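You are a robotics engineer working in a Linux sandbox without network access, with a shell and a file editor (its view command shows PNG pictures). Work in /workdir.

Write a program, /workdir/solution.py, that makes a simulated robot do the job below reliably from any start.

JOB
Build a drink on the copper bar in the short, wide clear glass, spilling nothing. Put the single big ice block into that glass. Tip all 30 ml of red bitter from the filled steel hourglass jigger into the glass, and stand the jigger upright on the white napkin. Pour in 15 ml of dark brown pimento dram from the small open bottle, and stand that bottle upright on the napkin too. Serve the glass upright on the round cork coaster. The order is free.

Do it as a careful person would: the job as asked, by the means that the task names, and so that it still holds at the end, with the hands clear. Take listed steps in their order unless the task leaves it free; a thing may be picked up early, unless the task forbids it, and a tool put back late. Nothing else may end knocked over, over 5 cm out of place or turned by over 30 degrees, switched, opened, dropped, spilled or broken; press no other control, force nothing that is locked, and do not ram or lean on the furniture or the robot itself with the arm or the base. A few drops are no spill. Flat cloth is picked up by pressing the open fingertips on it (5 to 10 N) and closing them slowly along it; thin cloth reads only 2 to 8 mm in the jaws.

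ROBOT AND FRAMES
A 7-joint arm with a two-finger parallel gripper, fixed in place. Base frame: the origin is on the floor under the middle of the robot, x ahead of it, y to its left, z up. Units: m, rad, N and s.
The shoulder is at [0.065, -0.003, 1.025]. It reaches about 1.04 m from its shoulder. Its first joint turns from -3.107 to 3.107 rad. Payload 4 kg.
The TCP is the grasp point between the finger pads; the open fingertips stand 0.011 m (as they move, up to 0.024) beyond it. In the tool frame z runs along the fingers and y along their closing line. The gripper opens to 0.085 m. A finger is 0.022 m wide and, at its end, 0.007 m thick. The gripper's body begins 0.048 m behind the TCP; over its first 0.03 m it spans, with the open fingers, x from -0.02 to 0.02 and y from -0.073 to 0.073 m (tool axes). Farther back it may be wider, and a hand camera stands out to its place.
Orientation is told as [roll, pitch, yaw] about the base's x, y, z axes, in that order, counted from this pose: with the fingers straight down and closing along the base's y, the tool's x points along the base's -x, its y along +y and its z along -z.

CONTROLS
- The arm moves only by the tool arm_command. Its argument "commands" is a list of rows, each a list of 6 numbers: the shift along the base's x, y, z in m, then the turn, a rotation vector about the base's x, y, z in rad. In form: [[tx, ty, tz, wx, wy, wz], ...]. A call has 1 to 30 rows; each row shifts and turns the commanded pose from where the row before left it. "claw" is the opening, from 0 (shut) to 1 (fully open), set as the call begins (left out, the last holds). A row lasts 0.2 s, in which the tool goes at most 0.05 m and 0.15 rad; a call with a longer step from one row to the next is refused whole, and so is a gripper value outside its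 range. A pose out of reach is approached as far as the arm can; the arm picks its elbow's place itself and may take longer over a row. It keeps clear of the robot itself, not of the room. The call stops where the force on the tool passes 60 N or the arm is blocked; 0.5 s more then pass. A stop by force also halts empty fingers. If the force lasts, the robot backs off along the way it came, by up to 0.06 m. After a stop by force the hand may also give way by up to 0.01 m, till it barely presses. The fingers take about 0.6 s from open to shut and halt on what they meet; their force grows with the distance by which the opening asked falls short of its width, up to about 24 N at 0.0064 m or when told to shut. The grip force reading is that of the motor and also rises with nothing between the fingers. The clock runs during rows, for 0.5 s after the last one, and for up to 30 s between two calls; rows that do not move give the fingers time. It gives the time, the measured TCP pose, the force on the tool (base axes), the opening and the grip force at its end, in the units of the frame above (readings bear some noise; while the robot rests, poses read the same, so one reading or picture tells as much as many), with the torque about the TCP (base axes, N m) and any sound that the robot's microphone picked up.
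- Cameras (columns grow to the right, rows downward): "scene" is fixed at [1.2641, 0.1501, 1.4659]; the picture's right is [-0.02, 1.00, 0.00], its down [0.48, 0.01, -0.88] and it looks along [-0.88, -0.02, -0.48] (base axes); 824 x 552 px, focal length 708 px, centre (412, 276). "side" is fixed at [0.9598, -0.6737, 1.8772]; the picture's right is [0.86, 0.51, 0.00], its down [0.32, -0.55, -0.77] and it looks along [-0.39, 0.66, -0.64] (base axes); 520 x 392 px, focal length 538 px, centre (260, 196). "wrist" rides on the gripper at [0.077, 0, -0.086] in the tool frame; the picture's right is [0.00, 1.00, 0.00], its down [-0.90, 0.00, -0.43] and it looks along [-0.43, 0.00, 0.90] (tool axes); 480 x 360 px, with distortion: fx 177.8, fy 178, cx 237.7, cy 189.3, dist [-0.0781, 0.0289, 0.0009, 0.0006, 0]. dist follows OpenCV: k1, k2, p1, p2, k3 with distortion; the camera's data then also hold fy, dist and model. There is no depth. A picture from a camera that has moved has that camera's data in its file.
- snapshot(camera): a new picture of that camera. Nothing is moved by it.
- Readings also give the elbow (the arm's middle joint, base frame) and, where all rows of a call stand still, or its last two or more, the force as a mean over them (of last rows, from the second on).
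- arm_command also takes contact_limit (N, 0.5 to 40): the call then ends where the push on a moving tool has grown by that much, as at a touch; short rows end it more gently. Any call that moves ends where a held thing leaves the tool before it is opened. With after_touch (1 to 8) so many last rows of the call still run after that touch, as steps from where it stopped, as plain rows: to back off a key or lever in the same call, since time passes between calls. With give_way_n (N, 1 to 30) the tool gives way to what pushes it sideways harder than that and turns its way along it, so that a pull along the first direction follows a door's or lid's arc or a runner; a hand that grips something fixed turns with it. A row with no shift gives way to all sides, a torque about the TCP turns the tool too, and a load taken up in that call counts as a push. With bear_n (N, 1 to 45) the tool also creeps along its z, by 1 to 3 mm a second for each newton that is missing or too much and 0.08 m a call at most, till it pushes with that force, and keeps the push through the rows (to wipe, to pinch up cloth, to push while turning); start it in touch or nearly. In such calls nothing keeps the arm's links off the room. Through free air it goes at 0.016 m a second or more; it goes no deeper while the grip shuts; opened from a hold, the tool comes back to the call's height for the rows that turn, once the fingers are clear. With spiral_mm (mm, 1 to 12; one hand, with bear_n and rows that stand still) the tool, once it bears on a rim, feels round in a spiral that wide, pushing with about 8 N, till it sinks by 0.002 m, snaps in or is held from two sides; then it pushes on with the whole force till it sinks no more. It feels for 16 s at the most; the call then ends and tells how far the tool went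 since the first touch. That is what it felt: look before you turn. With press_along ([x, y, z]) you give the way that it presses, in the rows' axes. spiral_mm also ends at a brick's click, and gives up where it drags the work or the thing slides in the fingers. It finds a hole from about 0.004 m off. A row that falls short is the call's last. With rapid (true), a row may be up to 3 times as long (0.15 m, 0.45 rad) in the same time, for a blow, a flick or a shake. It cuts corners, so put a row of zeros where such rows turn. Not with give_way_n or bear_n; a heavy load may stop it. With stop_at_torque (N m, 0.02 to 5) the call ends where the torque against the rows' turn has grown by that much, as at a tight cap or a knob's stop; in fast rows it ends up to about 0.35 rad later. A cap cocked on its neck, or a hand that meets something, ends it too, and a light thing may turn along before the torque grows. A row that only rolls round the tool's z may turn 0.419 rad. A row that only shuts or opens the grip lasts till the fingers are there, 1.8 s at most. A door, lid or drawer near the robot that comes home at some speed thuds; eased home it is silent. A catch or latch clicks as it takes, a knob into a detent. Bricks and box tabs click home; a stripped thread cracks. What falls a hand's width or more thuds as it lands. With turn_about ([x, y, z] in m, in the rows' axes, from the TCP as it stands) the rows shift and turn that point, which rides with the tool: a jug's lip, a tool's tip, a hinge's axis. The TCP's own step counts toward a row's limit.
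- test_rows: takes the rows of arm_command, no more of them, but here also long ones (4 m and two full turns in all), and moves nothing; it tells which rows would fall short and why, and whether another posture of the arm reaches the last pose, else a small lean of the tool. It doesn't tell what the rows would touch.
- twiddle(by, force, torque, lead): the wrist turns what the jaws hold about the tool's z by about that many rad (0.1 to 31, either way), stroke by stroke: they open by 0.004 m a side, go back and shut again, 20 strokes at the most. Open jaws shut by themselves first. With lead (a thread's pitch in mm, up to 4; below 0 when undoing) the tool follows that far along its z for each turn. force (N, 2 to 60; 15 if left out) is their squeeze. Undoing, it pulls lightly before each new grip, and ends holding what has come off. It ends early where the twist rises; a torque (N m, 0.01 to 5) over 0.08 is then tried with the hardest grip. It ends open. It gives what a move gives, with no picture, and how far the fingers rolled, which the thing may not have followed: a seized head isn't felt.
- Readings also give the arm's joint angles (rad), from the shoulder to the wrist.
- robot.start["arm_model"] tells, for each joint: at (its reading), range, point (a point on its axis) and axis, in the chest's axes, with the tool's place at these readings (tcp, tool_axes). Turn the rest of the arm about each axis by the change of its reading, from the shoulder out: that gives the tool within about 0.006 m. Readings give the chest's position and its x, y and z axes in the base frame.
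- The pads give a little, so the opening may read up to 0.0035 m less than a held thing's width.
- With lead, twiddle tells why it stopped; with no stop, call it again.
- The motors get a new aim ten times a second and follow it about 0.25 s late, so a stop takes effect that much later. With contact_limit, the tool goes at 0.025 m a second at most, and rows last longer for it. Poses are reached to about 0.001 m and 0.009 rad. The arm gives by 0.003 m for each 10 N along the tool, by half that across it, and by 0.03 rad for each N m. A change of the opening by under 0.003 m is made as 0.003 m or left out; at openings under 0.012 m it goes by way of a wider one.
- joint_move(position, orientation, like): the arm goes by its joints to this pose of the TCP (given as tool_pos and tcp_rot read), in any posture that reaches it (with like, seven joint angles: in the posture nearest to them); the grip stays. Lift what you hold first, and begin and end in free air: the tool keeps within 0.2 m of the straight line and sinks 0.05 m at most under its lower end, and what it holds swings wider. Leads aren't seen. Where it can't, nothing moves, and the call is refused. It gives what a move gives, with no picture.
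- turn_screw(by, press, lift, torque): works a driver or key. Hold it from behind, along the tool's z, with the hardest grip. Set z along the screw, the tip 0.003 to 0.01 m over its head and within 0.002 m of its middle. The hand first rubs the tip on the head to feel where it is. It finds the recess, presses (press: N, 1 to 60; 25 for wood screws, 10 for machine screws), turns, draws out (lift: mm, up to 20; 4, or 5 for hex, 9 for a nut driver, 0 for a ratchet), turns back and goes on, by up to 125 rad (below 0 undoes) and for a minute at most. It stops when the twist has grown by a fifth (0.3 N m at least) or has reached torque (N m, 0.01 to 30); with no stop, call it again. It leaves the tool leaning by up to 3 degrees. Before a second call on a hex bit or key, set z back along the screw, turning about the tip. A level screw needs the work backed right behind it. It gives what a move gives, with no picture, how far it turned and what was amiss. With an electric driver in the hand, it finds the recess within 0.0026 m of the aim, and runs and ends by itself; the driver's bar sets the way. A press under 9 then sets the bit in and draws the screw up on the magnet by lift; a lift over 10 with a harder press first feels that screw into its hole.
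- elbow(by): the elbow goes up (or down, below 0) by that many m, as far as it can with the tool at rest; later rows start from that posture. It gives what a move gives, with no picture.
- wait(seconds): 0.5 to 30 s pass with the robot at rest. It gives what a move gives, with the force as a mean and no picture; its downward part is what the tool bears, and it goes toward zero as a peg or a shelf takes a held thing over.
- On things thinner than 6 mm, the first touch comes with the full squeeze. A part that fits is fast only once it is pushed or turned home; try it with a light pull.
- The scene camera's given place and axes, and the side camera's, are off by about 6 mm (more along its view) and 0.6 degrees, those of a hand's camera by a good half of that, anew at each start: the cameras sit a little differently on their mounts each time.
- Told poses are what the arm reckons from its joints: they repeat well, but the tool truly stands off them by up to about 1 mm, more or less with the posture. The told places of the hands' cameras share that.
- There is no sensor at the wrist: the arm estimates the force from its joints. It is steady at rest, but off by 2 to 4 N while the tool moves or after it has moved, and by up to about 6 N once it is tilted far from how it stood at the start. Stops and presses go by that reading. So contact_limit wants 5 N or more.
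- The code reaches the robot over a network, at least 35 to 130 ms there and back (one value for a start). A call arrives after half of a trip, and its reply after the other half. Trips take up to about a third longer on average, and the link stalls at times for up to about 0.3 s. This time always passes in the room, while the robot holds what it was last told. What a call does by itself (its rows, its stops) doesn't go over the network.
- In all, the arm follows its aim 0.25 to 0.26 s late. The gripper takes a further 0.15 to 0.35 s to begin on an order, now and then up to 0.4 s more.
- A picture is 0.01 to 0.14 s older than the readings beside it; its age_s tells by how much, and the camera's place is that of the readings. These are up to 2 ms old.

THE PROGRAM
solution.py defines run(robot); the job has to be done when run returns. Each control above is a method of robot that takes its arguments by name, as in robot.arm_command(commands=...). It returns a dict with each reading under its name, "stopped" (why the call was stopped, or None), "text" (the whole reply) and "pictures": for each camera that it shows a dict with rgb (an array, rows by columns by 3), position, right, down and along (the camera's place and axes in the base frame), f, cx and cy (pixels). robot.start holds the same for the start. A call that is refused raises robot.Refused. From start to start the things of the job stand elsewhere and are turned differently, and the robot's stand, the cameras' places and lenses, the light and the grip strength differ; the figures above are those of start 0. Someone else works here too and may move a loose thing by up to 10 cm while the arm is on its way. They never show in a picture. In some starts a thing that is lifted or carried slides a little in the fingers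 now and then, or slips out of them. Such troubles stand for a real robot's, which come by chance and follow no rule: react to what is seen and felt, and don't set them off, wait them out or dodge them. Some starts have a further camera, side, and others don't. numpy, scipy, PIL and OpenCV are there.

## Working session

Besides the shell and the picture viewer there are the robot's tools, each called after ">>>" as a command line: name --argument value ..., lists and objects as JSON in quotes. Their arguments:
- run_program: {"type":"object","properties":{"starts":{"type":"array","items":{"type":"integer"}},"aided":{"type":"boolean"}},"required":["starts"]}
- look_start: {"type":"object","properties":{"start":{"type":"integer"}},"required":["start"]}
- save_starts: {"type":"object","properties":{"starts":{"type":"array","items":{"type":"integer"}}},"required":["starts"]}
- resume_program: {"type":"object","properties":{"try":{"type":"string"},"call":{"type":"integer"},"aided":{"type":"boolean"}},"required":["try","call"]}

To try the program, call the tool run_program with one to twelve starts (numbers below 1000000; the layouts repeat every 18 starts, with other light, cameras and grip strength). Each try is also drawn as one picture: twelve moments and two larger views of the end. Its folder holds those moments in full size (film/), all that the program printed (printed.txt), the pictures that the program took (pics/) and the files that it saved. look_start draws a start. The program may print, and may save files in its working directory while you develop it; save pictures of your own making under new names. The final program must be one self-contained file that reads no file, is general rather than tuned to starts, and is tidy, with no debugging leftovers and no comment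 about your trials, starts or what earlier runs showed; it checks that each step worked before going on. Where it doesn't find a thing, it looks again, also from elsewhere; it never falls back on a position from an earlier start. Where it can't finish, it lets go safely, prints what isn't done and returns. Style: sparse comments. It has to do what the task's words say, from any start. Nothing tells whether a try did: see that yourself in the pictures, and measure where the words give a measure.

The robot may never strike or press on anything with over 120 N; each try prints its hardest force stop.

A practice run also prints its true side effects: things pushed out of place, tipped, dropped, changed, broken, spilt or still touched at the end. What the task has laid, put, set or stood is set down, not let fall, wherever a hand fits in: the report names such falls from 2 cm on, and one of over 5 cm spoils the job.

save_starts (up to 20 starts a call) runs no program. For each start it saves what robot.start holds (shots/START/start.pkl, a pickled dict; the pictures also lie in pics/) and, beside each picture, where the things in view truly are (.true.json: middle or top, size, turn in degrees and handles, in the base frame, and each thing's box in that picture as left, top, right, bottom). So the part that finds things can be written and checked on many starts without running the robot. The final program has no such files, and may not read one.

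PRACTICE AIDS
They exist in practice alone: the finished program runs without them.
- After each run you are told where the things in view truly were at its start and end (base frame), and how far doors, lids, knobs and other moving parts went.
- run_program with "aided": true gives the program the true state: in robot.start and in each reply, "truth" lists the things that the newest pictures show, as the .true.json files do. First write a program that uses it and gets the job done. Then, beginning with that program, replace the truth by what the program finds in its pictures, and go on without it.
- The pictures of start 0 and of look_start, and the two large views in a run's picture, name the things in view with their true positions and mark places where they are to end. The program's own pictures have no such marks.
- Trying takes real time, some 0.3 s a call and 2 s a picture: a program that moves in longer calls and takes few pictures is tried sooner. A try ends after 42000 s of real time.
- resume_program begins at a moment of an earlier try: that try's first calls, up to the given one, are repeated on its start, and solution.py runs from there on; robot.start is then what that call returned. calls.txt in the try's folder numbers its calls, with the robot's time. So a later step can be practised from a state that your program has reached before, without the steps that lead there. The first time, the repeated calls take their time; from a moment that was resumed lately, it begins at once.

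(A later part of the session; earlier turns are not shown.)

>>> run_program --starts '[38,39,44,6,45,47,48,49,50,51,52,53]' --aided true

```text
start 38: the program ran to its end; ended at 223 s after 148 calls; force stops 0; side effects: none; picture: runs/025_start38/film.png
truly, at the start (base frame, m): ice block middle [0.65, 0.03, 0.976], turned 90.0 degrees; rocks glass top [0.496, 0.022, 0.957], turned 104.0 degrees; jigger middle [0.47, 0.238, 1.006], turned 80.0 degrees; rocks glass middle [0.496, 0.022, 0.986], turned 104.0 degrees; folded napkin middle [0.759, 0.248, 0.948], turned -88.0 degrees; pimento dram bottle middle [0.598, -0.334, 1.04], turned 20.0 degrees; coaster middle [0.63, -0.07, 0.948], turned 90.0 degrees; medium shaker tin middle [0.425, 0.357, 1.03], turned 90.0 degrees; shaker lid middle [0.534, 0.378, 1.082], turned 90.0 degrees; cut mixing glass middle [0.425, 0.454, 1.013], turned 90.0 degrees; cobbler shaker middle [0.535, 0.378, 0.998], turned 90.0 degrees; large shaker tin middle [0.504, 0.48, 1.034], turned 90.0 degrees; salt tube cap middle [0.465, 0.546, 1.026], turned 90.0 degrees; mixing tin middle [0.478, -0.054, 1.009], turned 90.0 degrees; dropper cap middle [0.515, 0.541, 1.005], turned 90.0 degrees
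truly, at the end (base frame, m): ice block middle [0.63, -0.073, 0.994], turned 113.0 degrees; rocks glass top [0.63, -0.072, 0.963], turned 108.0 degrees; jigger middle [0.47, 0.238, 1.006], turned 80.0 degrees; rocks glass middle [0.63, -0.072, 0.992], turned 108.0 degrees; folded napkin middle [0.759, 0.248, 0.948], turned -88.0 degrees; pimento dram bottle middle [0.598, -0.334, 1.04], turned 20.0 degrees; coaster middle [0.63, -0.07, 0.948], turned 90.0 degrees; mixing tin middle [0.478, -0.054, 1.009], turned 90.0 degrees; cocktail strainer middle [0.78, -0.071, 0.952], turned 102.0 degrees; ice cube middle [0.709, -0.286, 0.962], turned 158.0 degrees; ice cube middle [0.75, -0.263, 0.962], turned 87.0 degrees; ice cube middle [0.709, -0.333, 0.962], turned -153.0 degrees; ice tub middle [0.75, -0.31, 0.976], turned 90.0 degrees; ice cube middle [0.75, -0.31, 0.962], turned 89.0 degrees; tall jigger middle [0.442, -0.402, 1.013], turned 90.0 degrees; ice cube middle [0.791, -0.286, 0.962], turned 28.0 degrees
truly, parts that move: torch igniter slides from 0 (shut) to 4 (open) mm: -0 at the start, -0 to -0 on the way, -0 at the end; torch gas knob turns from 0 (shut) to 90 (open) degrees: 0 at the start, 0 to 0 on the way, 0 at the end

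start 39: the program ran to its end; ended at 310 s after 209 calls; force stops 0; side effects: none; picture: runs/025_start39/film.png
truly, at the start (base frame, m): ice block middle [0.567, 0.12, 0.976], turned 30.0 degrees; rocks glass top [0.471, 0.162, 0.957], turned 90.0 degrees; jigger middle [0.399, 0.278, 1.006], turned -66.0 degrees; rocks glass middle [0.471, 0.162, 0.986], turned 90.0 degrees; folded napkin middle [0.703, 0.328, 0.948], turned -87.0 degrees; pimento dram bottle middle [0.554, -0.262, 1.04], turned -83.0 degrees; coaster middle [0.556, 0.016, 0.948], turned -2.0 degrees; medium shaker tin middle [0.375, 0.457, 1.03], turned 90.0 degrees; shaker lid middle [0.484, 0.478, 1.082], turned 90.0 degrees; cobbler shaker middle [0.485, 0.478, 0.998], turned 90.0 degrees; cut mixing glass middle [0.375, 0.554, 1.013], turned 90.0 degrees; large shaker tin middle [0.453, 0.58, 1.034], turned 90.0 degrees; salt tube cap middle [0.415, 0.647, 1.026], turned 90.0 degrees; mixing tin middle [0.428, 0.047, 1.009], turned 90.0 degrees; dropper cap middle [0.465, 0.641, 1.005], turned 90.0 degrees; dropper cap middle [0.505, 0.644, 1.005], turned 110.0 degrees
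truly, at the end (base frame, m): ice block middle [0.557, 0.018, 0.994], turned 2.0 degrees; rocks glass top [0.556, 0.018, 0.963], turned 99.0 degrees; jigger middle [0.399, 0.278, 1.006], turned -66.0 degrees; rocks glass middle [0.556, 0.018, 0.992], turned 99.0 degrees; folded napkin middle [0.703, 0.328, 0.948], turned -87.0 degrees; pimento dram bottle middle [0.554, -0.262, 1.04], turned -83.0 degrees; coaster middle [0.556, 0.016, 0.948], turned -2.0 degrees; mixing tin middle [0.428, 0.047, 1.009], turned 90.0 degrees; cocktail strainer middle [0.73, 0.029, 0.952], turned 102.0 degrees; ice cube middle [0.659, -0.186, 0.962], turned 158.0 degrees; ice cube middle [0.7, -0.163, 0.962], turned 87.0 degrees; tall jigger middle [0.392, -0.302, 1.013], turned 90.0 degrees; ice cube middle [0.659, -0.233, 0.962], turned -153.0 degrees; ice tub middle [0.7, -0.21, 0.976], turned 90.0 degrees; ice cube middle [0.7, -0.21, 0.962], turned 89.0 degrees; ice cube middle [0.741, -0.186, 0.962], turned 28.0 degrees
truly, parts that move: torch igniter slides from 0 (shut) to 4 (open) mm: -0 at the start, -0 to -0 on the way, -0 at the end; torch gas knob turns from 0 (shut) to 90 (open) degrees: 0 at the start, 0 to 0 on the way, 0 at the end
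At the ice block in the glass: the glass is not where it was.

start 44: the program ran to its end; ended at 231 s after 159 calls; force stops 0; side effects: none; picture: runs/025_start44/film.png
truly, at the start (base frame, m): ice block middle [0.622, 0.173, 0.976], turned -100.0 degrees; rocks glass top [0.471, 0.162, 0.957], turned 90.0 degrees; jigger middle [0.468, 0.316, 1.006], turned -57.0 degrees; rocks glass middle [0.471, 0.162, 0.986], turned 90.0 degrees; folded napkin middle [0.676, 0.391, 0.948], turned 161.0 degrees; pimento dram bottle middle [0.536, -0.164, 1.04], turned -103.0 degrees; coaster middle [0.584, -0.035, 0.948], turned 85.0 degrees; mixing tin middle [0.428, 0.047, 1.009], turned 90.0 degrees; medium shaker tin middle [0.375, 0.457, 1.03], turned 90.0 degrees; shaker lid middle [0.484, 0.478, 1.082], turned 90.0 degrees
truly, at the end (base frame, m): ice block middle [0.585, -0.034, 0.994], turned -94.0 degrees; rocks glass top [0.585, -0.033, 0.963], turned 91.0 degrees; jigger middle [0.468, 0.316, 1.006], turned -57.0 degrees; rocks glass middle [0.585, -0.033, 0.992], turned 91.0 degrees; folded napkin middle [0.676, 0.391, 0.948], turned 161.0 degrees; pimento dram bottle middle [0.536, -0.164, 1.04], turned -103.0 degrees; coaster middle [0.584, -0.034, 0.948], turned 85.0 degrees; mixing tin middle [0.428, 0.047, 1.009], turned 90.0 degrees; ice cube middle [0.659, -0.186, 0.962], turned 158.0 degrees; ice cube middle [0.7, -0.163, 0.962], turned 87.0 degrees; cocktail strainer middle [0.73, 0.029, 0.952], turned 102.0 degrees; tall jigger middle [0.392, -0.302, 1.013], turned 90.0 degrees; ice cube middle [0.659, -0.233, 0.962], turned -153.0 degrees; ice tub middle [0.7, -0.21, 0.976], turned 90.0 degrees; ice cube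 middle [0.7, -0.21, 0.962], turned 89.0 degrees; ice cube middle [0.741, -0.186, 0.962], turned 28.0 degrees
truly, parts that move: torch igniter slides from 0 (shut) to 4 (open) mm: -0 at the start, -0 to -0 on the way, -0 at the end; torch gas knob turns from 0 (shut) to 90 (open) degrees: 0 at the start, 0 to 0 on the way, 0 at the end

start 6: the program ran to its end; ended at 391 s after 319 calls; force stops 0; side effects: rocks glass tipped; spilled 15 ml or g; rocks glass is still touched; something was spilt; picture: runs/025_start6/film.png
truly, at the start (base frame, m): ice block middle [0.576, 0.147, 0.976], turned 180.0 degrees; rocks glass top [0.446, 0.196, 0.957], turned -43.0 degrees; jigger middle [0.466, 0.325, 1.006], turned -44.0 degrees; rocks glass middle [0.446, 0.196, 0.986], turned -43.0 degrees; folded napkin middle [0.685, 0.35, 0.948], turned -54.0 degrees; pimento dram bottle middle [0.532, -0.126, 1.04], turned -102.0 degrees; coaster middle [0.589, 0.048, 0.948], turned 82.0 degrees; mixing tin middle [0.428, 0.046, 1.009], turned 90.0 degrees; medium shaker tin middle [0.375, 0.457, 1.03], turned 90.0 degrees; shaker lid middle [0.484, 0.478, 1.082], turned 90.0 degrees
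truly, at the end (base frame, m): ice block middle [0.576, 0.147, 0.976], turned 180.0 degrees; rocks glass top [0.72, 0.135, 1.326], turned -32.0 degrees; jigger middle [0.466, 0.325, 1.006], turned -44.0 degrees; rocks glass middle [0.708, 0.113, 1.31], turned -32.0 degrees; folded napkin middle [0.685, 0.35, 0.948], turned -54.0 degrees; pimento dram bottle middle [0.717, 0.374, 1.047], turned -39.0 degrees; coaster middle [0.589, 0.048, 0.948], turned 82.0 degrees; cocktail strainer middle [0.73, 0.029, 0.952], turned 102.0 degrees; vermouth bottle stopper middle [0.9, 0.45, 1.266], turned 90.0 degrees; mixing tin middle [0.428, 0.046, 1.009], turned 90.0 degrees; ice tongs middle [0.89, 0.246, 0.957], turned 90.0 degrees; ice cube middle [0.7, -0.163, 0.962], turned 87.0 degrees; ice cube middle [0.741, -0.186, 0.962], turned 28.0 degrees; ice cube middle [0.659, -0.186, 0.962], turned 158.0 degrees
truly, parts that move: torch igniter slides from 0 (shut) to 4 (open) mm: -0 at the start, -0 to -0 on the way, -0 at the end; torch gas knob turns from 0 (shut) to 90 (open) degrees: 0 at the start, 0 to 0 on the way, 0 at the end
At 15 ml of dram in the glass and its bottle on the napkin: the bottle has slid in the fingers.

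start 45: the program ran to its end; ended at 395 s after 347 calls; force stops 0; side effects: rocks glass tipped; spilled 14 ml or g; rocks glass is still touched; something was spilt; picture: runs/025_start45/film.png
truly, at the start (base frame, m): ice block middle [0.563, 0.037, 0.976], turned 151.0 degrees; rocks glass top [0.525, 0.132, 0.957], turned -18.0 degrees; jigger middle [0.441, 0.187, 1.006], turned -39.0 degrees; rocks glass middle [0.525, 0.132, 0.987], turned -18.0 degrees; folded napkin middle [0.682, 0.34, 0.948], turned 44.0 degrees; pimento dram bottle middle [0.555, -0.337, 1.04], turned -87.0 degrees; coaster middle [0.579, -0.13, 0.948], turned 15.0 degrees; mixing tin middle [0.428, -0.053, 1.009], turned 90.0 degrees; tall jigger middle [0.392, -0.402, 1.013], turned 90.0 degrees; torch gas knob middle [0.365, -0.473, 1.076], turned to 0.0 degrees (shut 0.0, open 90.0); torch igniter middle [0.365, -0.488, 1.104], slid to -0.0 (shut 0.0, open 0.004); wide jigger middle [0.406, -0.46, 1.005], turned 90.0 degrees; ice cube middle [0.659, -0.286, 0.962], turned 158.0 degrees
truly, at the end (base frame, m): ice block middle [0.563, 0.037, 0.976], turned 151.0 degrees; rocks glass top [0.72, 0.137, 1.327], turned -55.0 degrees; jigger middle [0.441, 0.187, 1.006], turned -39.0 degrees; rocks glass middle [0.708, 0.115, 1.311], turned -55.0 degrees; folded napkin middle [0.682, 0.34, 0.948], turned 44.0 degrees; pimento dram bottle middle [0.739, 0.337, 1.047], turned -13.0 degrees; coaster middle [0.577, -0.129, 0.948], turned 15.0 degrees; vermouth bottle stopper middle [0.9, 0.35, 1.266], turned 90.0 degrees; ice tongs middle [0.89, 0.146, 0.957], turned 90.0 degrees; vermouth bottle middle [0.9, 0.35, 1.106], turned 90.0 degrees; cocktail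 strainer middle [0.73, -0.071, 0.952], turned 102.0 degrees; shaker lid middle [0.484, 0.378, 1.082], turned 90.0 degrees; mixing tin middle [0.428, -0.053, 1.009], turned 90.0 degrees
truly, parts that move: torch gas knob turns from 0 (shut) to 90 (open) degrees: 0 at the start, 0 to 0 on the way, 0 at the end; torch igniter slides from 0 (shut) to 4 (open) mm: -0 at the start, -0 to -0 on the way, -0 at the end
At the glass on the coaster: stopped in row 7: the held thing left the tool; the commanded pose is now the measured one.

start 47: the program ran to its end; ended at 367 s after 331 calls; force stops 0; side effects: rocks glass tipped; spilled 16 ml or g; rocks glass is still touched; something was spilt; picture: runs/025_start47/film.png
truly, at the start (base frame, m): ice block middle [0.55, 0.08, 0.976], turned 90.0 degrees; rocks glass top [0.421, 0.112, 0.957], turned 90.0 degrees; jigger middle [0.354, 0.116, 1.006], turned 123.0 degrees; rocks glass middle [0.421, 0.112, 0.986], turned 90.0 degrees; folded napkin middle [0.641, 0.302, 0.948], turned -157.0 degrees; pimento dram bottle middle [0.5, -0.15, 1.04], turned 90.0 degrees; coaster middle [0.53, -0.02, 0.948], turned 90.0 degrees; medium shaker tin middle [0.325, 0.407, 1.03], turned 90.0 degrees; shaker lid middle [0.434, 0.428, 1.082], turned 90.0 degrees; cut mixing glass middle [0.325, 0.504, 1.013], turned 90.0 degrees; large shaker tin middle [0.404, 0.53, 1.034], turned 90.0 degrees; cobbler shaker middle [0.435, 0.428, 0.998], turned 90.0 degrees; salt tube cap middle [0.365, 0.596, 1.026], turned 90.0 degrees; dropper cap middle [0.415, 0.591, 1.005], turned 90.0 degrees; salt tube middle [0.365, 0.596, 0.989], turned 90.0 degrees; dropper cap middle [0.455, 0.594, 1.005], turned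 110.0 degrees
truly, at the end (base frame, m): ice block middle [0.55, 0.08, 0.976], turned 90.0 degrees; rocks glass top [0.721, 0.136, 1.324], turned -172.0 degrees; jigger middle [0.354, 0.116, 1.006], turned 123.0 degrees; rocks glass middle [0.709, 0.114, 1.309], turned -172.0 degrees; folded napkin middle [0.641, 0.302, 0.948], turned -157.0 degrees; pimento dram bottle middle [0.662, 0.356, 1.047], turned 150.0 degrees; coaster middle [0.53, -0.02, 0.948], turned 90.0 degrees; ice tongs middle [0.84, 0.196, 0.957], turned 90.0 degrees; cocktail strainer middle [0.68, -0.021, 0.952], turned 102.0 degrees; vermouth bottle middle [0.85, 0.4, 1.106], turned 90.0 degrees
truly, parts that move: torch igniter slides from 0 (shut) to 4 (open) mm: -0 at the start, -0 to -0 on the way, -0 at the end; torch gas knob turns from 0 (shut) to 90 (open) degrees: 0 at the start, 0 to 0 on the way, 0 at the end

start 48: the program ran to its end; ended at 355 s after 330 calls; force stops 0; side effects: rocks glass tipped; spilled 17 ml or g; rocks glass is still touched; something was spilt; picture: runs/025_start48/film.png
truly, at the start (base frame, m): ice block middle [0.605, 0.059, 0.976], turned 159.0 degrees; rocks glass top [0.471, 0.062, 0.957], turned 90.0 degrees; jigger middle [0.402, 0.179, 1.006], turned -87.0 degrees; rocks glass middle [0.471, 0.062, 0.986], turned 90.0 degrees; folded napkin middle [0.688, 0.281, 0.948], turned 38.0 degrees; pimento dram bottle middle [0.55, -0.2, 1.04], turned 90.0 degrees; coaster middle [0.58, -0.07, 0.948], turned 90.0 degrees; medium shaker tin middle [0.375, 0.357, 1.03], turned 90.0 degrees; shaker lid middle [0.484, 0.378, 1.082], turned 90.0 degrees; cut mixing glass middle [0.375, 0.454, 1.013], turned 90.0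 degrees; cobbler shaker middle [0.485, 0.378, 0.998], turned 90.0 degrees; large shaker tin middle [0.453, 0.48, 1.034], turned 90.0 degrees; salt tube cap middle [0.415, 0.547, 1.026], turned 90.0 degrees; dropper cap middle [0.465, 0.541, 1.005], turned 90.0 degrees; salt tube middle [0.415, 0.547, 0.989], turned 90.0 degrees; dropper cap middle [0.505, 0.544, 1.005], turned 110.0 degrees
truly, at the end (base frame, m): ice block middle [0.605, 0.059, 0.976], turned 159.0 degrees; rocks glass top [0.723, 0.14, 1.326], turned -176.0 degrees; jigger middle [0.402, 0.179, 1.006], turned -87.0 degrees; rocks glass middle [0.71, 0.118, 1.312], turned -176.0 degrees; folded napkin middle [0.688, 0.281, 0.948], turned 38.0 degrees; pimento dram bottle middle [0.746, 0.274, 1.047], turned 112.0 degrees; coaster middle [0.58, -0.07, 0.948], turned 90.0 degrees; ice tongs middle [0.89, 0.146, 0.957], turned 90.0 degrees; vermouth bottle middle [0.9, 0.35, 1.106], turned 90.0 degrees; cocktail strainer middle [0.73, -0.071, 0.952], turned 102.0 degrees; shaker lid middle [0.484, 0.378, 1.082], turned 90.0 degrees; mixing tin middle [0.428, -0.053, 1.009], turned 90.0 degrees
truly, parts that move: torch igniter slides from 0 (shut) to 4 (open) mm: -0 at the start, -0 to -0 on the way, -0 at the end; torch gas knob turns from 0 (shut) to 90 (open) degrees: 0 at the start, 0 to 0 on the way, 0 at the end

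start 49: the program ran to its end; ended at 465 s after 402 calls; force stops 0; side effects: rocks glass tipped; spilled 15 ml or g; rocks glass is still touched; something was spilt; picture: runs/025_start49/film.png
truly, at the start (base frame, m): ice block middle [0.528, 0.126, 0.976], turned 17.0 degrees; rocks glass top [0.412, 0.268, 0.957], turned 48.0 degrees; jigger middle [0.308, 0.326, 1.006], turned 66.0 degrees; rocks glass middle [0.412, 0.268, 0.986], turned 48.0 degrees; folded napkin middle [0.65, 0.462, 0.948], turned -112.0 degrees; pimento dram bottle middle [0.474, -0.333, 1.04], turned -157.0 degrees; coaster middle [0.53, 0.03, 0.948], turned 90.0 degrees; mixing tin middle [0.378, 0.046, 1.009], turned 90.0 degrees; tall jigger middle [0.342, -0.302, 1.013], turned 90.0 degrees; cocktail strainer middle [0.68, 0.029, 0.952], turned 102.0 degrees; ice cube middle [0.609, -0.186, 0.962], turned 158.0 degrees; medium shaker tin middle [0.325, 0.457, 1.03], turned 90.0 degrees; shaker lid middle [0.434, 0.478, 1.082], turned 90.0 degrees
truly, at the end (base frame, m): ice block middle [0.528, 0.126, 0.976], turned 17.0 degrees; rocks glass top [0.72, 0.135, 1.324], turned -104.0 degrees; jigger middle [0.308, 0.326, 1.006], turned 66.0 degrees; rocks glass middle [0.708, 0.114, 1.308], turned -104.0 degrees; folded napkin middle [0.65, 0.462, 0.948], turned -112.0 degrees; pimento dram bottle middle [0.704, 0.486, 1.047], turned -30.0 degrees; coaster middle [0.529, 0.031, 0.948], turned 90.0 degrees; cocktail strainer middle [0.68, 0.029, 0.952], turned 102.0 degrees; vermouth bottle stopper middle [0.85, 0.45, 1.266], turned 90.0 degrees; ice tongs middle [0.84, 0.246, 0.957], turned 90.0 degrees; ice cube middle [0.65, -0.163, 0.962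], turned 87.0 degrees; ice cube middle [0.691, -0.186, 0.962], turned 28.0 degrees; mixing tin middle [0.378, 0.046, 1.009], turned 90.0 degrees; vermouth bottle middle [0.85, 0.45, 1.106], turned 90.0 degrees
truly, parts that move: torch igniter slides from 0 (shut) to 4 (open) mm: -0 at the start, -0 to -0 on the way, -0 at the end; torch gas knob turns from 0 (shut) to 90 (open) degrees: 0 at the start, 0 to 0 on the way, 0 at the end
At the glass on the coaster: the glass is not where it was.

start 50: the program ran to its end; ended at 402 s after 350 calls; force stops 0; side effects: rocks glass tipped; spilled 14 ml or g; rocks glass is still touched; something was spilt; picture: runs/025_start50/film.png
truly, at the start (base frame, m): ice block middle [0.65, 0.13, 0.976], turned 90.0 degrees; rocks glass top [0.521, 0.162, 0.957], turned 90.0 degrees; jigger middle [0.457, 0.314, 1.006], turned -116.0 degrees; rocks glass middle [0.521, 0.162, 0.986], turned 90.0 degrees; folded napkin middle [0.733, 0.381, 0.948], turned 37.0 degrees; pimento dram bottle middle [0.599, -0.134, 1.04], turned -88.0 degrees; coaster middle [0.63, 0.03, 0.948], turned 90.0 degrees; medium shaker tin middle [0.425, 0.457, 1.03], turned 90.0 degrees; shaker lid middle [0.534, 0.478, 1.082], turned 90.0 degrees; mixing tin middle [0.478, 0.047, 1.009], turned 90.0 degrees; cobbler shaker middle [0.535, 0.478, 0.998], turned 90.0 degrees; cut mixing glass middle [0.425, 0.554, 1.013], turned 90.0 degrees; large shaker tin middle [0.503, 0.58, 1.034], turned 90.0 degrees
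truly, at the end (base frame, m): ice block middle [0.65, 0.13, 0.976], turned 90.0 degrees; rocks glass top [0.72, 0.135, 1.326], turned 165.0 degrees; jigger middle [0.457, 0.314, 1.006], turned -116.0 degrees; rocks glass middle [0.707, 0.113, 1.311], turned 165.0 degrees; folded napkin middle [0.727, 0.392, 0.948], turned 36.0 degrees; pimento dram bottle middle [0.74, 0.44, 1.047], turned -66.0 degrees; coaster middle [0.629, 0.031, 0.948], turned 90.0 degrees; cocktail strainer middle [0.78, 0.029, 0.952], turned 102.0 degrees; mixing tin middle [0.478, 0.047, 1.009], turned 90.0 degrees; ice cube middle [0.75, -0.163, 0.962], turned 87.0 degrees; vermouth bottle stopper middle [0.95, 0.45, 1.266], turned 90.0 degrees; ice tongs middle [0.94, 0.246, 0.957], turned 90.0 degrees; ice cube middle [0.709, -0.186, 0.962], turned 158.0 degrees
truly, parts that move: torch igniter slides from 0 (shut) to 4 (open) mm: -0 at the start, -0 to -0 on the way, -0 at the end; torch gas knob turns from 0 (shut) to 90 (open) degrees: 0 at the start, 0 to 0 on the way, 0 at the end
At 15 ml of dram in the glass and its bottle on the napkin: the bottle has slid in the fingers.
While putting back: the bottle has slid in the fingers.

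start 51: the program ran to its end; ended at 348 s after 346 calls; force stops 0; side effects: rocks glass tipped; spilled 15 ml or g; rocks glass is still touched; something was spilt; picture: runs/025_start51/film.png
truly, at the start (base frame, m): ice block middle [0.561, 0.11, 0.976], turned -97.0 degrees; rocks glass top [0.471, 0.112, 0.957], turned 90.0 degrees; jigger middle [0.469, 0.212, 1.006], turned 49.0 degrees; rocks glass middle [0.471, 0.112, 0.986], turned 90.0 degrees; folded napkin middle [0.676, 0.412, 0.948], turned -163.0 degrees; pimento dram bottle middle [0.54, -0.215, 1.04], turned -111.0 degrees; coaster middle [0.58, -0.02, 0.948], turned 90.0 degrees; medium shaker tin middle [0.375, 0.407, 1.03], turned 90.0 degrees; shaker lid middle [0.484, 0.428, 1.082], turned 90.0 degrees; cut mixing glass middle [0.375, 0.504, 1.013], turned 90.0 degrees; large shaker tin middle [0.453, 0.53, 1.034], turned 90.0 degrees; cobbler shaker middle [0.485, 0.428, 0.998], turned 90.0 degrees; salt tube cap middle [0.415, 0.597, 1.026], turned 90.0 degrees; salt tube middle [0.415, 0.597, 0.989], turned 90.0 degrees; dropper cap middle [0.465, 0.591, 1.005], turned 90.0 degrees
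truly, at the end (base frame, m): ice block middle [0.561, 0.11, 0.976], turned -97.0 degrees; rocks glass top [0.721, 0.135, 1.324], turned -110.0 degrees; jigger middle [0.469, 0.212, 1.006], turned 49.0 degrees; rocks glass middle [0.708, 0.114, 1.308], turned -110.0 degrees; folded napkin middle [0.676, 0.412, 0.948], turned -163.0 degrees; pimento dram bottle middle [0.701, 0.463, 1.047], turned -29.0 degrees; coaster middle [0.58, -0.02, 0.948], turned 90.0 degrees; vermouth bottle stopper middle [0.9, 0.4, 1.266], turned 90.0 degrees; cocktail strainer middle [0.73, -0.021, 0.952], turned 102.0 degrees; ice tongs middle [0.89, 0.196, 0.957], turned 90.0 degrees; mixing tin middle [0.428, -0.003, 1.009], turned 90.0 degrees; vermouth bottle middle [0.9, 0.4, 1.106], turned 90.0 degrees
truly, parts that move: torch igniter slides from 0 (shut) to 4 (open) mm: -0 at the start, -0 to -0 on the way, -0 at the end; torch gas knob turns from 0 (shut) to 90 (open) degrees: 0 at the start, 0 to 0 on the way, 0 at the end

start 52: the program ran to its end; ended at 367 s after 341 calls; force stops 0; side effects: rocks glass tipped; spilled 15 ml or g; rocks glass is still touched; something was spilt; picture: runs/025_start52/film.png
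truly, at the start (base frame, m): ice block middle [0.612, 0.115, 0.976], turned 96.0 degrees; rocks glass top [0.521, 0.162, 0.957], turned 90.0 degrees; jigger middle [0.449, 0.219, 1.006], turned 109.0 degrees; rocks glass middle [0.521, 0.162, 0.986], turned 90.0 degrees; folded napkin middle [0.743, 0.322, 0.948], turned 130.0 degrees; pimento dram bottle middle [0.592, -0.17, 1.04], turned 151.0 degrees; coaster middle [0.62, 0.007, 0.948], turned -3.0 degrees; mixing tin middle [0.478, 0.047, 1.009], turned 90.0 degrees; tall jigger middle [0.442, -0.302, 1.013], turned 90.0 degrees; torch gas knob middle [0.415, -0.373, 1.076], turned to 0.0 degrees (shut 0.0, open 90.0); torch igniter middle [0.415, -0.388, 1.104], slid to -0.0 (shut 0.0, open 0.004); wide jigger middle [0.456, -0.36, 1.005], turned 90.0 degrees
truly, at the end (base frame, m): ice block middle [0.612, 0.115, 0.976], turned 96.0 degrees; rocks glass top [0.721, 0.134, 1.325], turned -167.0 degrees; jigger middle [0.449, 0.219, 1.006], turned 109.0 degrees; rocks glass middle [0.708, 0.112, 1.31], turned -167.0 degrees; folded napkin middle [0.743, 0.322, 0.948], turned 130.0 degrees; pimento dram bottle middle [0.803, 0.319, 1.047], turned 166.0 degrees; coaster middle [0.62, 0.007, 0.948], turned -3.0 degrees; cocktail strainer middle [0.78, 0.029, 0.952], turned 102.0 degrees; mixing tin middle [0.478, 0.047, 1.009], turned 90.0 degrees; ice cube middle [0.75, -0.163, 0.962], turned 87.0 degrees; vermouth bottle stopper middle [0.95, 0.45, 1.266], turned 90.0 degrees; ice tongs middle [0.94, 0.246, 0.957], turned 90.0 degrees; ice cube middle [0.709, -0.186, 0.962], turned 158.0 degrees
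truly, parts that move: torch gas knob turns from 0 (shut) to 90 (open) degrees: 0 at the start, 0 to 0 on the way, 0 at the end; torch igniter slides from 0 (shut) to 4 (open) mm: -0 at the start, -0 to -0 on the way, -0 at the end

start 53: the program ran to its end; ended at 351 s after 321 calls; force stops 0; side effects: rocks glass tipped; spilled 14 ml or g; rocks glass is still touched; something was spilt; picture: runs/025_start53/film.png
truly, at the start (base frame, m): ice block middle [0.682, 0.086, 0.976], turned -46.0 degrees; rocks glass top [0.521, 0.062, 0.957], turned 90.0 degrees; jigger middle [0.45, 0.255, 1.006], turned 98.0 degrees; rocks glass middle [0.521, 0.062, 0.986], turned 90.0 degrees; folded napkin middle [0.719, 0.271, 0.948], turned -133.0 degrees; pimento dram bottle middle [0.585, -0.359, 1.04], turned 74.0 degrees; coaster middle [0.605, -0.13, 0.948], turned 62.0 degrees; mixing tin middle [0.478, -0.053, 1.009], turned 90.0 degrees; medium shaker tin middle [0.425, 0.357, 1.03], turned 90.0 degrees; shaker lid middle [0.534, 0.378, 1.082], turned 90.0 degrees
truly, at the end (base frame, m): ice block middle [0.682, 0.086, 0.976], turned -46.0 degrees; rocks glass top [0.721, 0.136, 1.325], turned -173.0 degrees; jigger middle [0.45, 0.255, 1.006], turned 98.0 degrees; rocks glass middle [0.708, 0.114, 1.309], turned -173.0 degrees; folded napkin middle [0.719, 0.271, 0.948], turned -133.0 degrees; pimento dram bottle middle [0.778, 0.275, 1.047], turned 135.0 degrees; coaster middle [0.605, -0.129, 0.948], turned 62.0 degrees; vermouth bottle stopper middle [0.95, 0.35, 1.266], turned 90.0 degrees; shaker lid middle [0.534, 0.378, 1.082], turned 90.0 degrees; mixing tin middle [0.478, -0.053, 1.009], turned 90.0 degrees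; cocktail strainer middle [0.78, -0.071, 0.952], turned 102.0 degrees; ice tongs middle [0.94, 0.146, 0.957], turned 90.0 degrees; vermouth bottle middle [0.95, 0.35, 1.106], turned 90.0 degrees; cobbler shaker middle [0.535, 0.378, 0.998], turned 90.0 degrees
truly, parts that move: torch igniter slides from 0 (shut) to 4 (open) mm: -0 at the start, -0 to -0 on the way, -0 at the end; torch gas knob turns from 0 (shut) to 90 (open) degrees: 0 at the start, 0 to 0 on the way, 0 at the end
```

```bash
cd /workdir; for s in 6 45 47 48 49 50 51 52 53; do echo $s $(grep "INSPECT" runs/025_start$s/log.txt | sed 's/.*INSPECT//' | tr '\n' ';') $(tail -1 runs/025_start$s/log.txt); done; for s in 39 50; do echo == $s; grep -v "REFUSED\|seek\|covered" runs/025_start$s/log.txt | cut -c1-170 | sed -n '8,75p'; done
```

```text
6 0.377 flow 89.2; [319 391.0 4469] END
45 0.248 flow 89.9; 0.355 flow 89.9; [347 394.5 5235] END
47 0.105 flow 93.1; 0.226 flow 93.1; 0.370 flow 93.1; [331 366.7 5435] END
48 0.132 flow 90.6; 0.340 flow 90.6; 0.274 flow 90.6; 0.464 flow 90.9; [330 355.4 5720] END
49 0.085 flow 92.4; 0.205 flow 92.4; 0.314 flow 92.4; 0.340 flow 92.4; 0.431 flow 92.6; [402 464.4 6328] END
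50 0.220 flow 91.7; 0.399 flow 91.7; [350 401.5 5952] END
51 0.312 flow 92.7; 0.351 flow 92.7; [346 347.7 5384] END
52 0.182 flow 90.3; 0.279 flow 90.3; 0.320 flow 90.3; 0.406 flow 90.3; [341 367.1 5909] END
53 0.170 flow 92.4; 0.420 flow 92.4; [321 350.9 5144] END
== 39
[132 190.3 315] STOP stopped in row 11: touch [] [0.5562, 0.0163, 1.0108] [-0.3, -0.4, -0.7] 0.0759
[132 190.3 315] lowered to -0.2 w 0.0759
[132 190.3 315] release glass z 0.066
[136 195.8 322] confirm glass 0.85 seen 1.00 [ 0.3 -0.7] -> [ 0.4 -0.9]  z 0.254
[136 195.8 331] PLAN ice block 0.76 [0.05, 0.04, 0.14, 0.33, 0.01, 0.01] [ 0.191  0.581 -0.113  0.606  0.067  1.956 -1.302] 9.0s
[140 211.2 351] confirm ice block 0.68 seen 1.00 [-0.4  0.1] -> [0.2 0.2]  z 0.241
[142 212.7 354] confirm ice block 0.77 seen 1.00 [0.2 0.2] -> [-0.2  0.2]  z 0.184
[144 214.4 357] confirm ice block 0.75 seen 0.98 [-0.2  0.2] -> [ 0.5 -0.5]  z 0.108
[147 220.6 364] took ice block 0.0459
[149 224.0 371] confirm glass 0.64 seen 1.00 [ 0.4 -0.9] -> [ 0.2 -0.7] held z 0.183
[151 226.5 375] confirm glass 0.16 seen 0.41 [ 0.2 -0.7] -> [ 0.2 -0.7] held z 0.160
[151 226.5 375] PRINT At the ice block in the glass: the glass is not where it was.
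[151 226.5 375] plan_on () [0.55, 0.04, 0.07] turn 0.0
[154 233.8 386] STOP stopped in row 11: touch [] [0.5679, 0.1199, 1.0045] [0.0, -1.7, 0.1] 0.0459
[154 233.8 386] lowered to 0.5 w 0.0459
[154 233.8 386] release ice block z 0.059
[158 239.3 395] confirm ice block 0.80 seen 1.00 [ 1.  -0.3] -> [-0.4 -0.1]  z 0.256
[188 270.8 440] PLAN ice block 0.68 [0.05, 0.01, 0.14, 0.33, 0.01, 0.01] [ 0.225  0.578 -0.012  0.607  0.007  1.956 -1.801] 2.9s
[192 282.9 452] confirm ice block 0.85 seen 1.00 [ 0.1 -0.5] -> [0.7 0.2]  z 0.242
[194 284.4 455] confirm ice block 0.85 seen 1.00 [0.7 0.2] -> [0.8 0.2]  z 0.185
[196 286.1 457] confirm ice block 0.83 seen 1.00 [0.8 0.2] -> [ 1.  -0.3]  z 0.108
[199 292.0 464] took ice block 0.0459
[201 294.2 468] confirm glass 0.66 seen 1.00 [-0.6 -0.3] -> [ 0.5 -0.7] held z 0.184
[203 296.7 473] confirm glass 0.44 seen 0.22 [ 0.5 -0.7] -> [ 0.5 -0.7] held z 0.161
[205 303.5 484] release ice block z 0.109
[209 309.8 491] confirm ice block 0.71 seen 1.00 [-1.  -0.9] -> [-1.6 -1.1]  z 0.255
[209 309.8 491] ICE END {'name': 'ice block', 'centre': [0.557, 0.018, 0.994], 'size': [0.046, 0.046, 0.062], 'yaw': 2.0, 'tilt': 0, 'foot_top_z': [0.963, 1.025], 'when':
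[209 309.8 491] END
== 50
[130 186.2 318] lowered to -0.1 w 0.0753
[130 186.2 318] release glass z 0.066
[134 191.9 328] confirm glass 0.77 seen 1.00 [-1.6 -0.9] -> [-1.6  0.1]  z 0.252
[134 191.9 333] PLAN bottle 1.36 [0.25, 0.01, 0.03, 0.05, 0.16, 0.01, 0.25] [-0.149  0.118  0.696  2.03  -1.674  1.101  2.074] 4.5s
[138 204.1 345] confirm bottle 0.54 seen 0.77 [0.4 1.1] -> [-2.8  0.9]  z 0.264
[140 205.6 348] confirm bottle 0.71 seen 0.82 [-2.8  0.9] -> [-0.8 -0. ]  z 0.215
[142 207.3 351] confirm bottle 0.78 seen 0.98 [-0.8 -0. ] -> [-0.9 -0.3]  z 0.148
[145 214.3 359] took bottle 0.0784
[147 215.6 362] watch 0.54 far 0.06 at -1 dw 0.0 true 0
[149 217.2 366] watch 0.56 far 0.13 at -5 dw 0.0 true -1
[151 218.8 369] watch 0.59 far 0.08 at -5 dw 0.0 true 0
[153 220.2 373] watch 0.59 far 0.13 at -7 dw 0.0 true -1
[155 221.8 376] watch 0.63 far 0.02 at -5 dw 0.0 true -1
[157 223.1 379] watch 0.69 far 0.04 at -5 dw 0.0 true -1
[158 223.1 380] confirm glass 0.60 seen 1.00 [-1.6  0.1] -> [-2.2 -0.5] held z 0.122
[160 225.1 385] confirm glass 0.62 seen 1.00 [-2.2 -0.5] -> [-3.  -0.1] held z 0.121
[237 263.5 2416] INSPECT 0.220 flow 91.7
[250 276.7 3127] INSPECT 0.399 flow 91.7
[251 279.2 3203] plan_on () [0.16, 0.01, 0.25] turn 0.0
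[253 281.6 3282] watch 0.65 far 0.07 at -5 dw 0.0 true -1
[255 282.9 3324] watch 0.62 far 0.04 at -5 dw 0.0 true -1
[257 284.4 3371] watch 0.62 far 0.10 at -7 dw 0.0 true -1
[259 285.9 3420] watch 0.62 far 0.18 at -5 dw -0.3 true -4
[261 287.4 3471] watch 0.61 far 0.14 at -11 dw -0.3 true -4
[263 288.9 3522] watch 0.61 far 0.11 at -7 dw -0.3 true -4
[265 290.6 3577] watch 0.63 far 0.05 at -7 dw -0.3 true -4
[267 292.9 3651] watch 0.55 far 0.09 at -5 dw -0.3 true -4
[269 294.6 3705] watch 0.56 far 0.08 at -11 dw -0.3 true -4
[271 296.2 3761] watch 0.57 far 0.06 at -11 dw -0.3 true -4
[273 297.8 3811] watch 0.57 far 0.07 at -3 dw -0.3 true -5
[275 299.3 3860] watch 0.58 far 0.11 at -13 dw -0.3 true -14
[277 300.6 3904] watch 0.51 far 0.19 at -15 dw -0.3 true -16
[278 300.6 3909] INHAND bottle [  3.8  -1.1 -16.1] dtilt -1 w 0.0781
[278 300.6 3909] confirm napkin 0.98 seen 0.44 [-1.7  0.1] -> [-1.7  0.1] held z 0.116
[280 302.4 3969] watch 0.44 far 0.15 at -15 dw -0.3 true -16
[282 304.3 4029] watch 0.21 far 0.46 at -19 dw -0.3 true -20
[282 304.3 4029] PRINT At 15 ml of dram in the glass and its bottle on the napkin: the bottle has slid in the fingers.
[282 304.3 4029] plan_on () [0.05, 0.02, 0.08] turn -0.0
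[284 306.0 4086] watch 0.16 far 0.47 at -19 dw -0.3 true -20
[284 306.0 4086] PRINT While putting back: the bottle has slid in the fingers.
[286 309.9 4204] TRUTH moved folded napkin [0.733, 0.381, 0.948] -> [0.729, 0.388, 0.948] tilt 0 last seen 307.3 tcp [0.789 0.268 1.067]
[286 309.9 4204] STOP stopped in row 10: touch [] [0.7889, 0.2682, 1.0376] [1.4, 1.0, -3.4] 0.0781
[287 311.2 4245] STOP stopped in row 3: touch [] [0.7892, 0.268, 1.0372] [0.9, 0.9, -2.1] 0.0781
[287 311.2 4245] lowered to 24.2 w 0.0781
[287 311.2 4245] release bottle z 0.092
[288 313.6 4320] TRUTH moved folded napkin [0.729, 0.388, 0.948] -> [0.727, 0.392, 0.948] tilt 0 last seen 311.2 tcp [0.789 0.268 1.037]
[303 332.8 4880] PLAN bottle 0.80 [0.25, 0.0, 0.0, 0.01, 0.25] [-0.174  1.068 -0.404  0.507 -1.165  1.377  1.875] 2.7s
[307 343.1 5148] confirm bottle 0.46 seen 0.24 [-0.4 -0.1] -> [-0.4 -0.1]  z 0.281
[309 344.6 5180] confirm bottle 0.58 seen 0.76 [-0.4 -0.1] -> [ 1.1 -1.2]  z 0.224
[311 346.3 5213] confirm bottle 0.68 seen 0.99 [ 1.1 -1.2] -> [ 0.1 -0.9]  z 0.147
[314 353.4 5332] took bottle 0.0803
[316 354.6 5353] watch 0.54 far 0.01 at -5 dw 0.0 true 0
[317 354.6 5356] confirm napkin 0.77 seen 0.31 [  4.3 -10.9] -> [  4.3 -10.9] held z 0.068
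[319 356.3 5378] watch 0.53 far 0.06 at -5 dw 0.0 true 1
[321 357.8 5397] watch 0.52 far 0.09 at -5 dw 0.0 true 1
[323 359.4 5419] watch 0.50 far 0.01 at -5 dw 0.0 true 0
[325 361.7 5447] watch 0.49 far 0.02 at 0 dw 0.0 true 1
[327 363.2 5466] watch 0.47 far 0.06 at -5 dw 0.0 true 1
[329 364.8 5484] watch 0.50 far 0.07 at -5 dw 0.0 true 1
[331 366.1 5500] watch 0.52 far 0.05 at -5 dw 0.0 true 0
[332 366.1 5502] confirm napkin 0.00 seen 0.00 [  4.3 -10.9] -> [  4.3 -10.9] held z 0.110
[334 370.8 5556] STOP stopped in row 11: touch [] [0.7373, 0.436, 1.0187] [1.1, 1.9, -1.7] 0.0803
[334 370.8 5556] lowered to -0.3 w 0.0803
[334 370.8 5556] release bottle z 0.074
[338 378.1 5693] confirm bottle 0.56 seen 0.79 [-0.8 -0.5] -> [-2.1 -3.2]  z 0.262
[338 378.1 5693] DUMP
[338 378.1 5694] dump plan 0.2767634556704568 1.0471975511965976 15
[345 391.7 5894] glass grip 0.0753
```

```bash
cd /workdir; for s in 45 6 49; do echo == $s; grep -v "REFUSED\|covered" runs/025_start$s/log.txt | cut -c1-170 | sed -n '6,60p' | grep -B12 -A12 "PRINT"; done
```

```text
== 45
[116 140.7 243] PLAN glass 0.76 [0.19, 0.03, 0.04, 0.0, 0.19] [ 0.211  0.452 -0.127  0.84   0.058  1.853 -1.389] 11.2s
[120 163.2 267] confirm glass 0.70 seen 1.00 [ 0.4 -0.6] -> [ 0.1 -0.4]  z 0.237
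[122 164.7 270] confirm glass 0.60 seen 1.00 [ 0.1 -0.4] -> [0.6 0.1]  z 0.183
[124 166.3 273] confirm glass 0.46 seen 1.00 [0.6 0.1] -> [-0.1 -0.1]  z 0.110
[127 172.5 281] took glass 0.0752
[128 174.8 285] STOP stopped in row 7: the held thing left the tool [] [0.6139, 0.137, 1.0513] [0.8, -0.3, 6.6] 0.0
[128 174.8 285] PRINT At the glass on the coaster: stopped in row 7: the held thing left the tool; the commanded pose is now the measured one.
[128 174.8 285] release glass z 0.106
[147 196.8 317] seek gla [-0.3 -0.6] 5 ['0.49*1.00', '0.09*1.00', '0.08*0.72']
[147 196.8 322] PLAN glass 0.70 [0.19, 0.0, 0.01, 0.0, 0.19] [ 0.099  0.303 -0.31   1.094  0.122  1.375 -1.439] 5.3s
[151 209.7 343] confirm glass 0.80 seen 1.00 [-0.3 -0.6] -> [-0.2 -0.3]  z 0.254
[153 211.3 346] confirm glass 0.74 seen 1.00 [-0.2 -0.3] -> [-0.2 -0.8]  z 0.192
[155 212.9 349] confirm glass 0.48 seen 1.00 [-0.2 -0.8] -> [0.7 0.5]  z 0.110
[158 219.1 358] took glass 0.0741
[160 223.4 367] confirm coaster 0.47 seen 1.00 [ 0.1 -1.1] -> [ 0.1 -1.1] held z 0.101
[162 227.7 374] STOP stopped in row 11: touch [] [0.5795, -0.1311, 1.0118] [0.0, -0.3, 0.6] 0.0728
[162 227.7 374] lowered to 0.8 w 0.0728
[162 227.7 374] release glass z 0.067
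[166 233.1 383] confirm glass 0.69 seen 1.00 [ 0.3 -0.1] -> [-1.  -0.6]  z 0.251
== 6
[125 188.6 310] confirm coaster 0.44 seen 1.00 [0.3 1. ] -> [0.3 1. ] held z 0.101
[127 192.9 317] STOP stopped in row 11: touch [] [0.5897, 0.0492, 1.0108] [-0.5, -0.8, 1.4] 0.076
[127 192.9 317] lowered to -0.2 w 0.076
[127 192.9 317] release glass z 0.066
[131 198.3 326] confirm glass 0.68 seen 1.00 [-0.1  0. ] -> [-1.3  0.5]  z 0.253
[131 198.3 332] PLAN bottle 1.57 [0.25, 0.0, 0.02, 0.08, 0.09, 0.02, 0.25] [ 0.083 -0.054  0.991  2.164 -1.546  1.092  2.091] 6.0s
[135 211.2 347] confirm bottle 0.60 seen 0.78 [0.1 1.2] -> [-2.8 -0.1]  z 0.264
[137 212.8 350] confirm bottle 0.72 seen 0.82 [-2.8 -0.1] -> [-0.2 -0.3]  z 0.215
[139 214.5 353] confirm bottle 0.65 seen 1.00 [-0.2 -0.3] -> [1.4 0.9]  z 0.148
[142 221.6 361] took bottle 0.0809
[144 223.2 365] watch 0.49 far 0.22 at 0 dw 0.0 true 0
[146 225.7 409] watch -0.05 far 0.25 at -47 dw -1.9 true -46
[146 225.7 409] PRINT At 15 ml of dram in the glass and its bottle on the napkin: the bottle has slid in the fingers.
[148 228.2 413] STOP stopped in row 3: touch [] [0.5258, -0.1173, 1.059] [-1.2, -1.2, -2.8] 0.0787
[148 228.2 413] lowered to 46.0 w 0.0787
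[148 228.2 413] release bottle z 0.114
[167 252.9 450] seek bot [-0.  1.] 5 ['0.57*1.00', '0.16*1.00', '0.16*1.00']
[167 252.9 455] PLAN bottle 1.55 [0.25, 0.01, 0.02, 0.08, 0.09, 0.02, 0.25] [-0.201  0.056  0.828  2.092 -1.489  1.348  2.1  ] 5.2s
[173 269.6 472] confirm bottle 0.66 seen 0.78 [-0.  1.] -> [-2.1 -1.9]  z 0.264
[175 271.1 475] confirm bottle 0.68 seen 0.82 [-2.1 -1.9] -> [-1.7 -2.3]  z 0.216
[177 272.9 478] confirm bottle 0.64 seen 1.00 [-1.7 -2.3] -> [1.3 0.6]  z 0.148
[180 280.3 487] took bottle 0.0803
[182 281.7 490] watch 0.53 far 0.32 at -5 dw 0.0 true 1
[184 283.4 494] watch 0.55 far 0.31 at -5 dw 0.0 true 0
[186 285.0 497] watch 0.58 far 0.30 at -5 dw 0.0 true 0
== 49
[112 146.6 234] PLAN glass 0.96 [0.19, 0.01, 0.15, 0.07, 0.19] [ 0.524  0.336 -0.206  1.021  0.069  1.791  1.112] 5.1s
[116 174.3 265] confirm glass 0.62 seen 1.00 [-0.6 -0.2] -> [-0.2  0. ]  z 0.237
[118 175.9 268] confirm glass 0.68 seen 1.00 [-0.2  0. ] -> [-0.2 -0.9]  z 0.183
[119 177.7 271] TRUTH moved rocks glass [0.412, 0.268, 0.986] -> [0.38, 0.198, 0.986] tilt 0 last seen 175.9 tcp [0.412 0.268 1.128]
[120 177.7 272] confirm glass 0.08 seen 0.91 [31.8 69.1] -> [31.8 69.1]  z 0.109
[120 177.7 272] PRINT At the glass on the coaster: the glass is not where it was.
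[137 196.0 300] seek gla [-0.5 -1. ] 5 ['0.26*1.00', '0.08*1.00', '0.08*0.50']
[137 196.0 303] PLAN glass 0.96 [0.19, 0.01, 0.12, 0.07, 0.19] [ 0.413  0.162 -0.172  1.248  0.028  1.734  0.979] 3.5s
[141 203.8 313] confirm glass 0.57 seen 1.00 [-0.5 -1. ] -> [ 0.2 -0.5]  z 0.237
[143 205.4 316] confirm glass 0.71 seen 1.00 [ 0.2 -0.5] -> [ 0.5 -1.3]  z 0.183
[145 207.1 320] confirm glass 0.65 seen 1.00 [ 0.5 -1.3] -> [ 0.4 -1.6]  z 0.109
[148 213.2 329] took glass 0.0734
[151 220.8 345] confirm coaster 0.46 seen 1.00 [-0.3  0.3] -> [-0.3  0.3] held z 0.101
[153 225.2 352] STOP stopped in row 11: touch [] [0.5307, 0.0307, 1.0105] [-1.0, 0.0, -1.5] 0.0734
[153 225.2 352] lowered to -0.5 w 0.0734
[153 225.2 352] release glass z 0.066
[157 230.6 359] confirm glass 0.82 seen 1.00 [-0.2 -1.4] -> [-0.3 -0.3]  z 0.254
[157 230.6 381] PLAN bottle 2.44 [0.22, 0.09, 0.16, 0.68, 0.09, 0.01, 0.22] [ 0.194  0.395  0.35   1.556  1.117  1.404 -1.89 ] 22.0s
```

```bash
cd /workdir && ls && cat mk.sh && wc -l src/*
```

```text
__pycache__
cal.pkl
clutter.pkl
dev.py
exp
floor.pkl
g1.py
g2.py
g3.py
g4.py
g5.py
g6.py
g7.py
g8.py
g9.py
gauge22.pkl
gauge23.pkl
h1.py
h10.py
h11.py
h12.py
h13.py
h14.py
h2.py
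h3.py
h4.py
h5.py
h6.py
h7.py
h8.py
h9.py
k1.py
k2.py
kp.py
lib.py
mk.sh
mounts.pkl
o.txt
p1.py
p2.py
p3.py
p4.py
p5.py
p6.py
p6v.py
pics
plans.sh
rims.pkl
rings.pkl
runs
shots
solution.py
src
src_021
src_022
src_023
start0
t1.py
t10.py
t11.py
t12.py
t13.py
t14.py
t15.py
t16.py
t17.py
t2.py
t3.py
t4.py
t5.py
t6.py
t7.py
t8.py
t9.py
tools.py
v
#!/bin/bash
# mk.sh final | dry | wet
cat src/a_head.py src/b_kin.py src/c_see.py src/d_plan.py src/e_arm.py src/f_job.py > solution.py
[ $1 = final ] && exit
cat exp/wrap.py >> solution.py
[ $1 = dry ] && cat exp/dry.py >> solution.py
[ -n "$2" ] && cat exp/$2.py >> solution.py
python -m py_compile solution.py
   17 src/a_head.py
  121 src/b_kin.py
  342 src/c_see.py
  321 src/d_plan.py
   73 src/e_arm.py
  501 src/f_job.py
 1375 total
```

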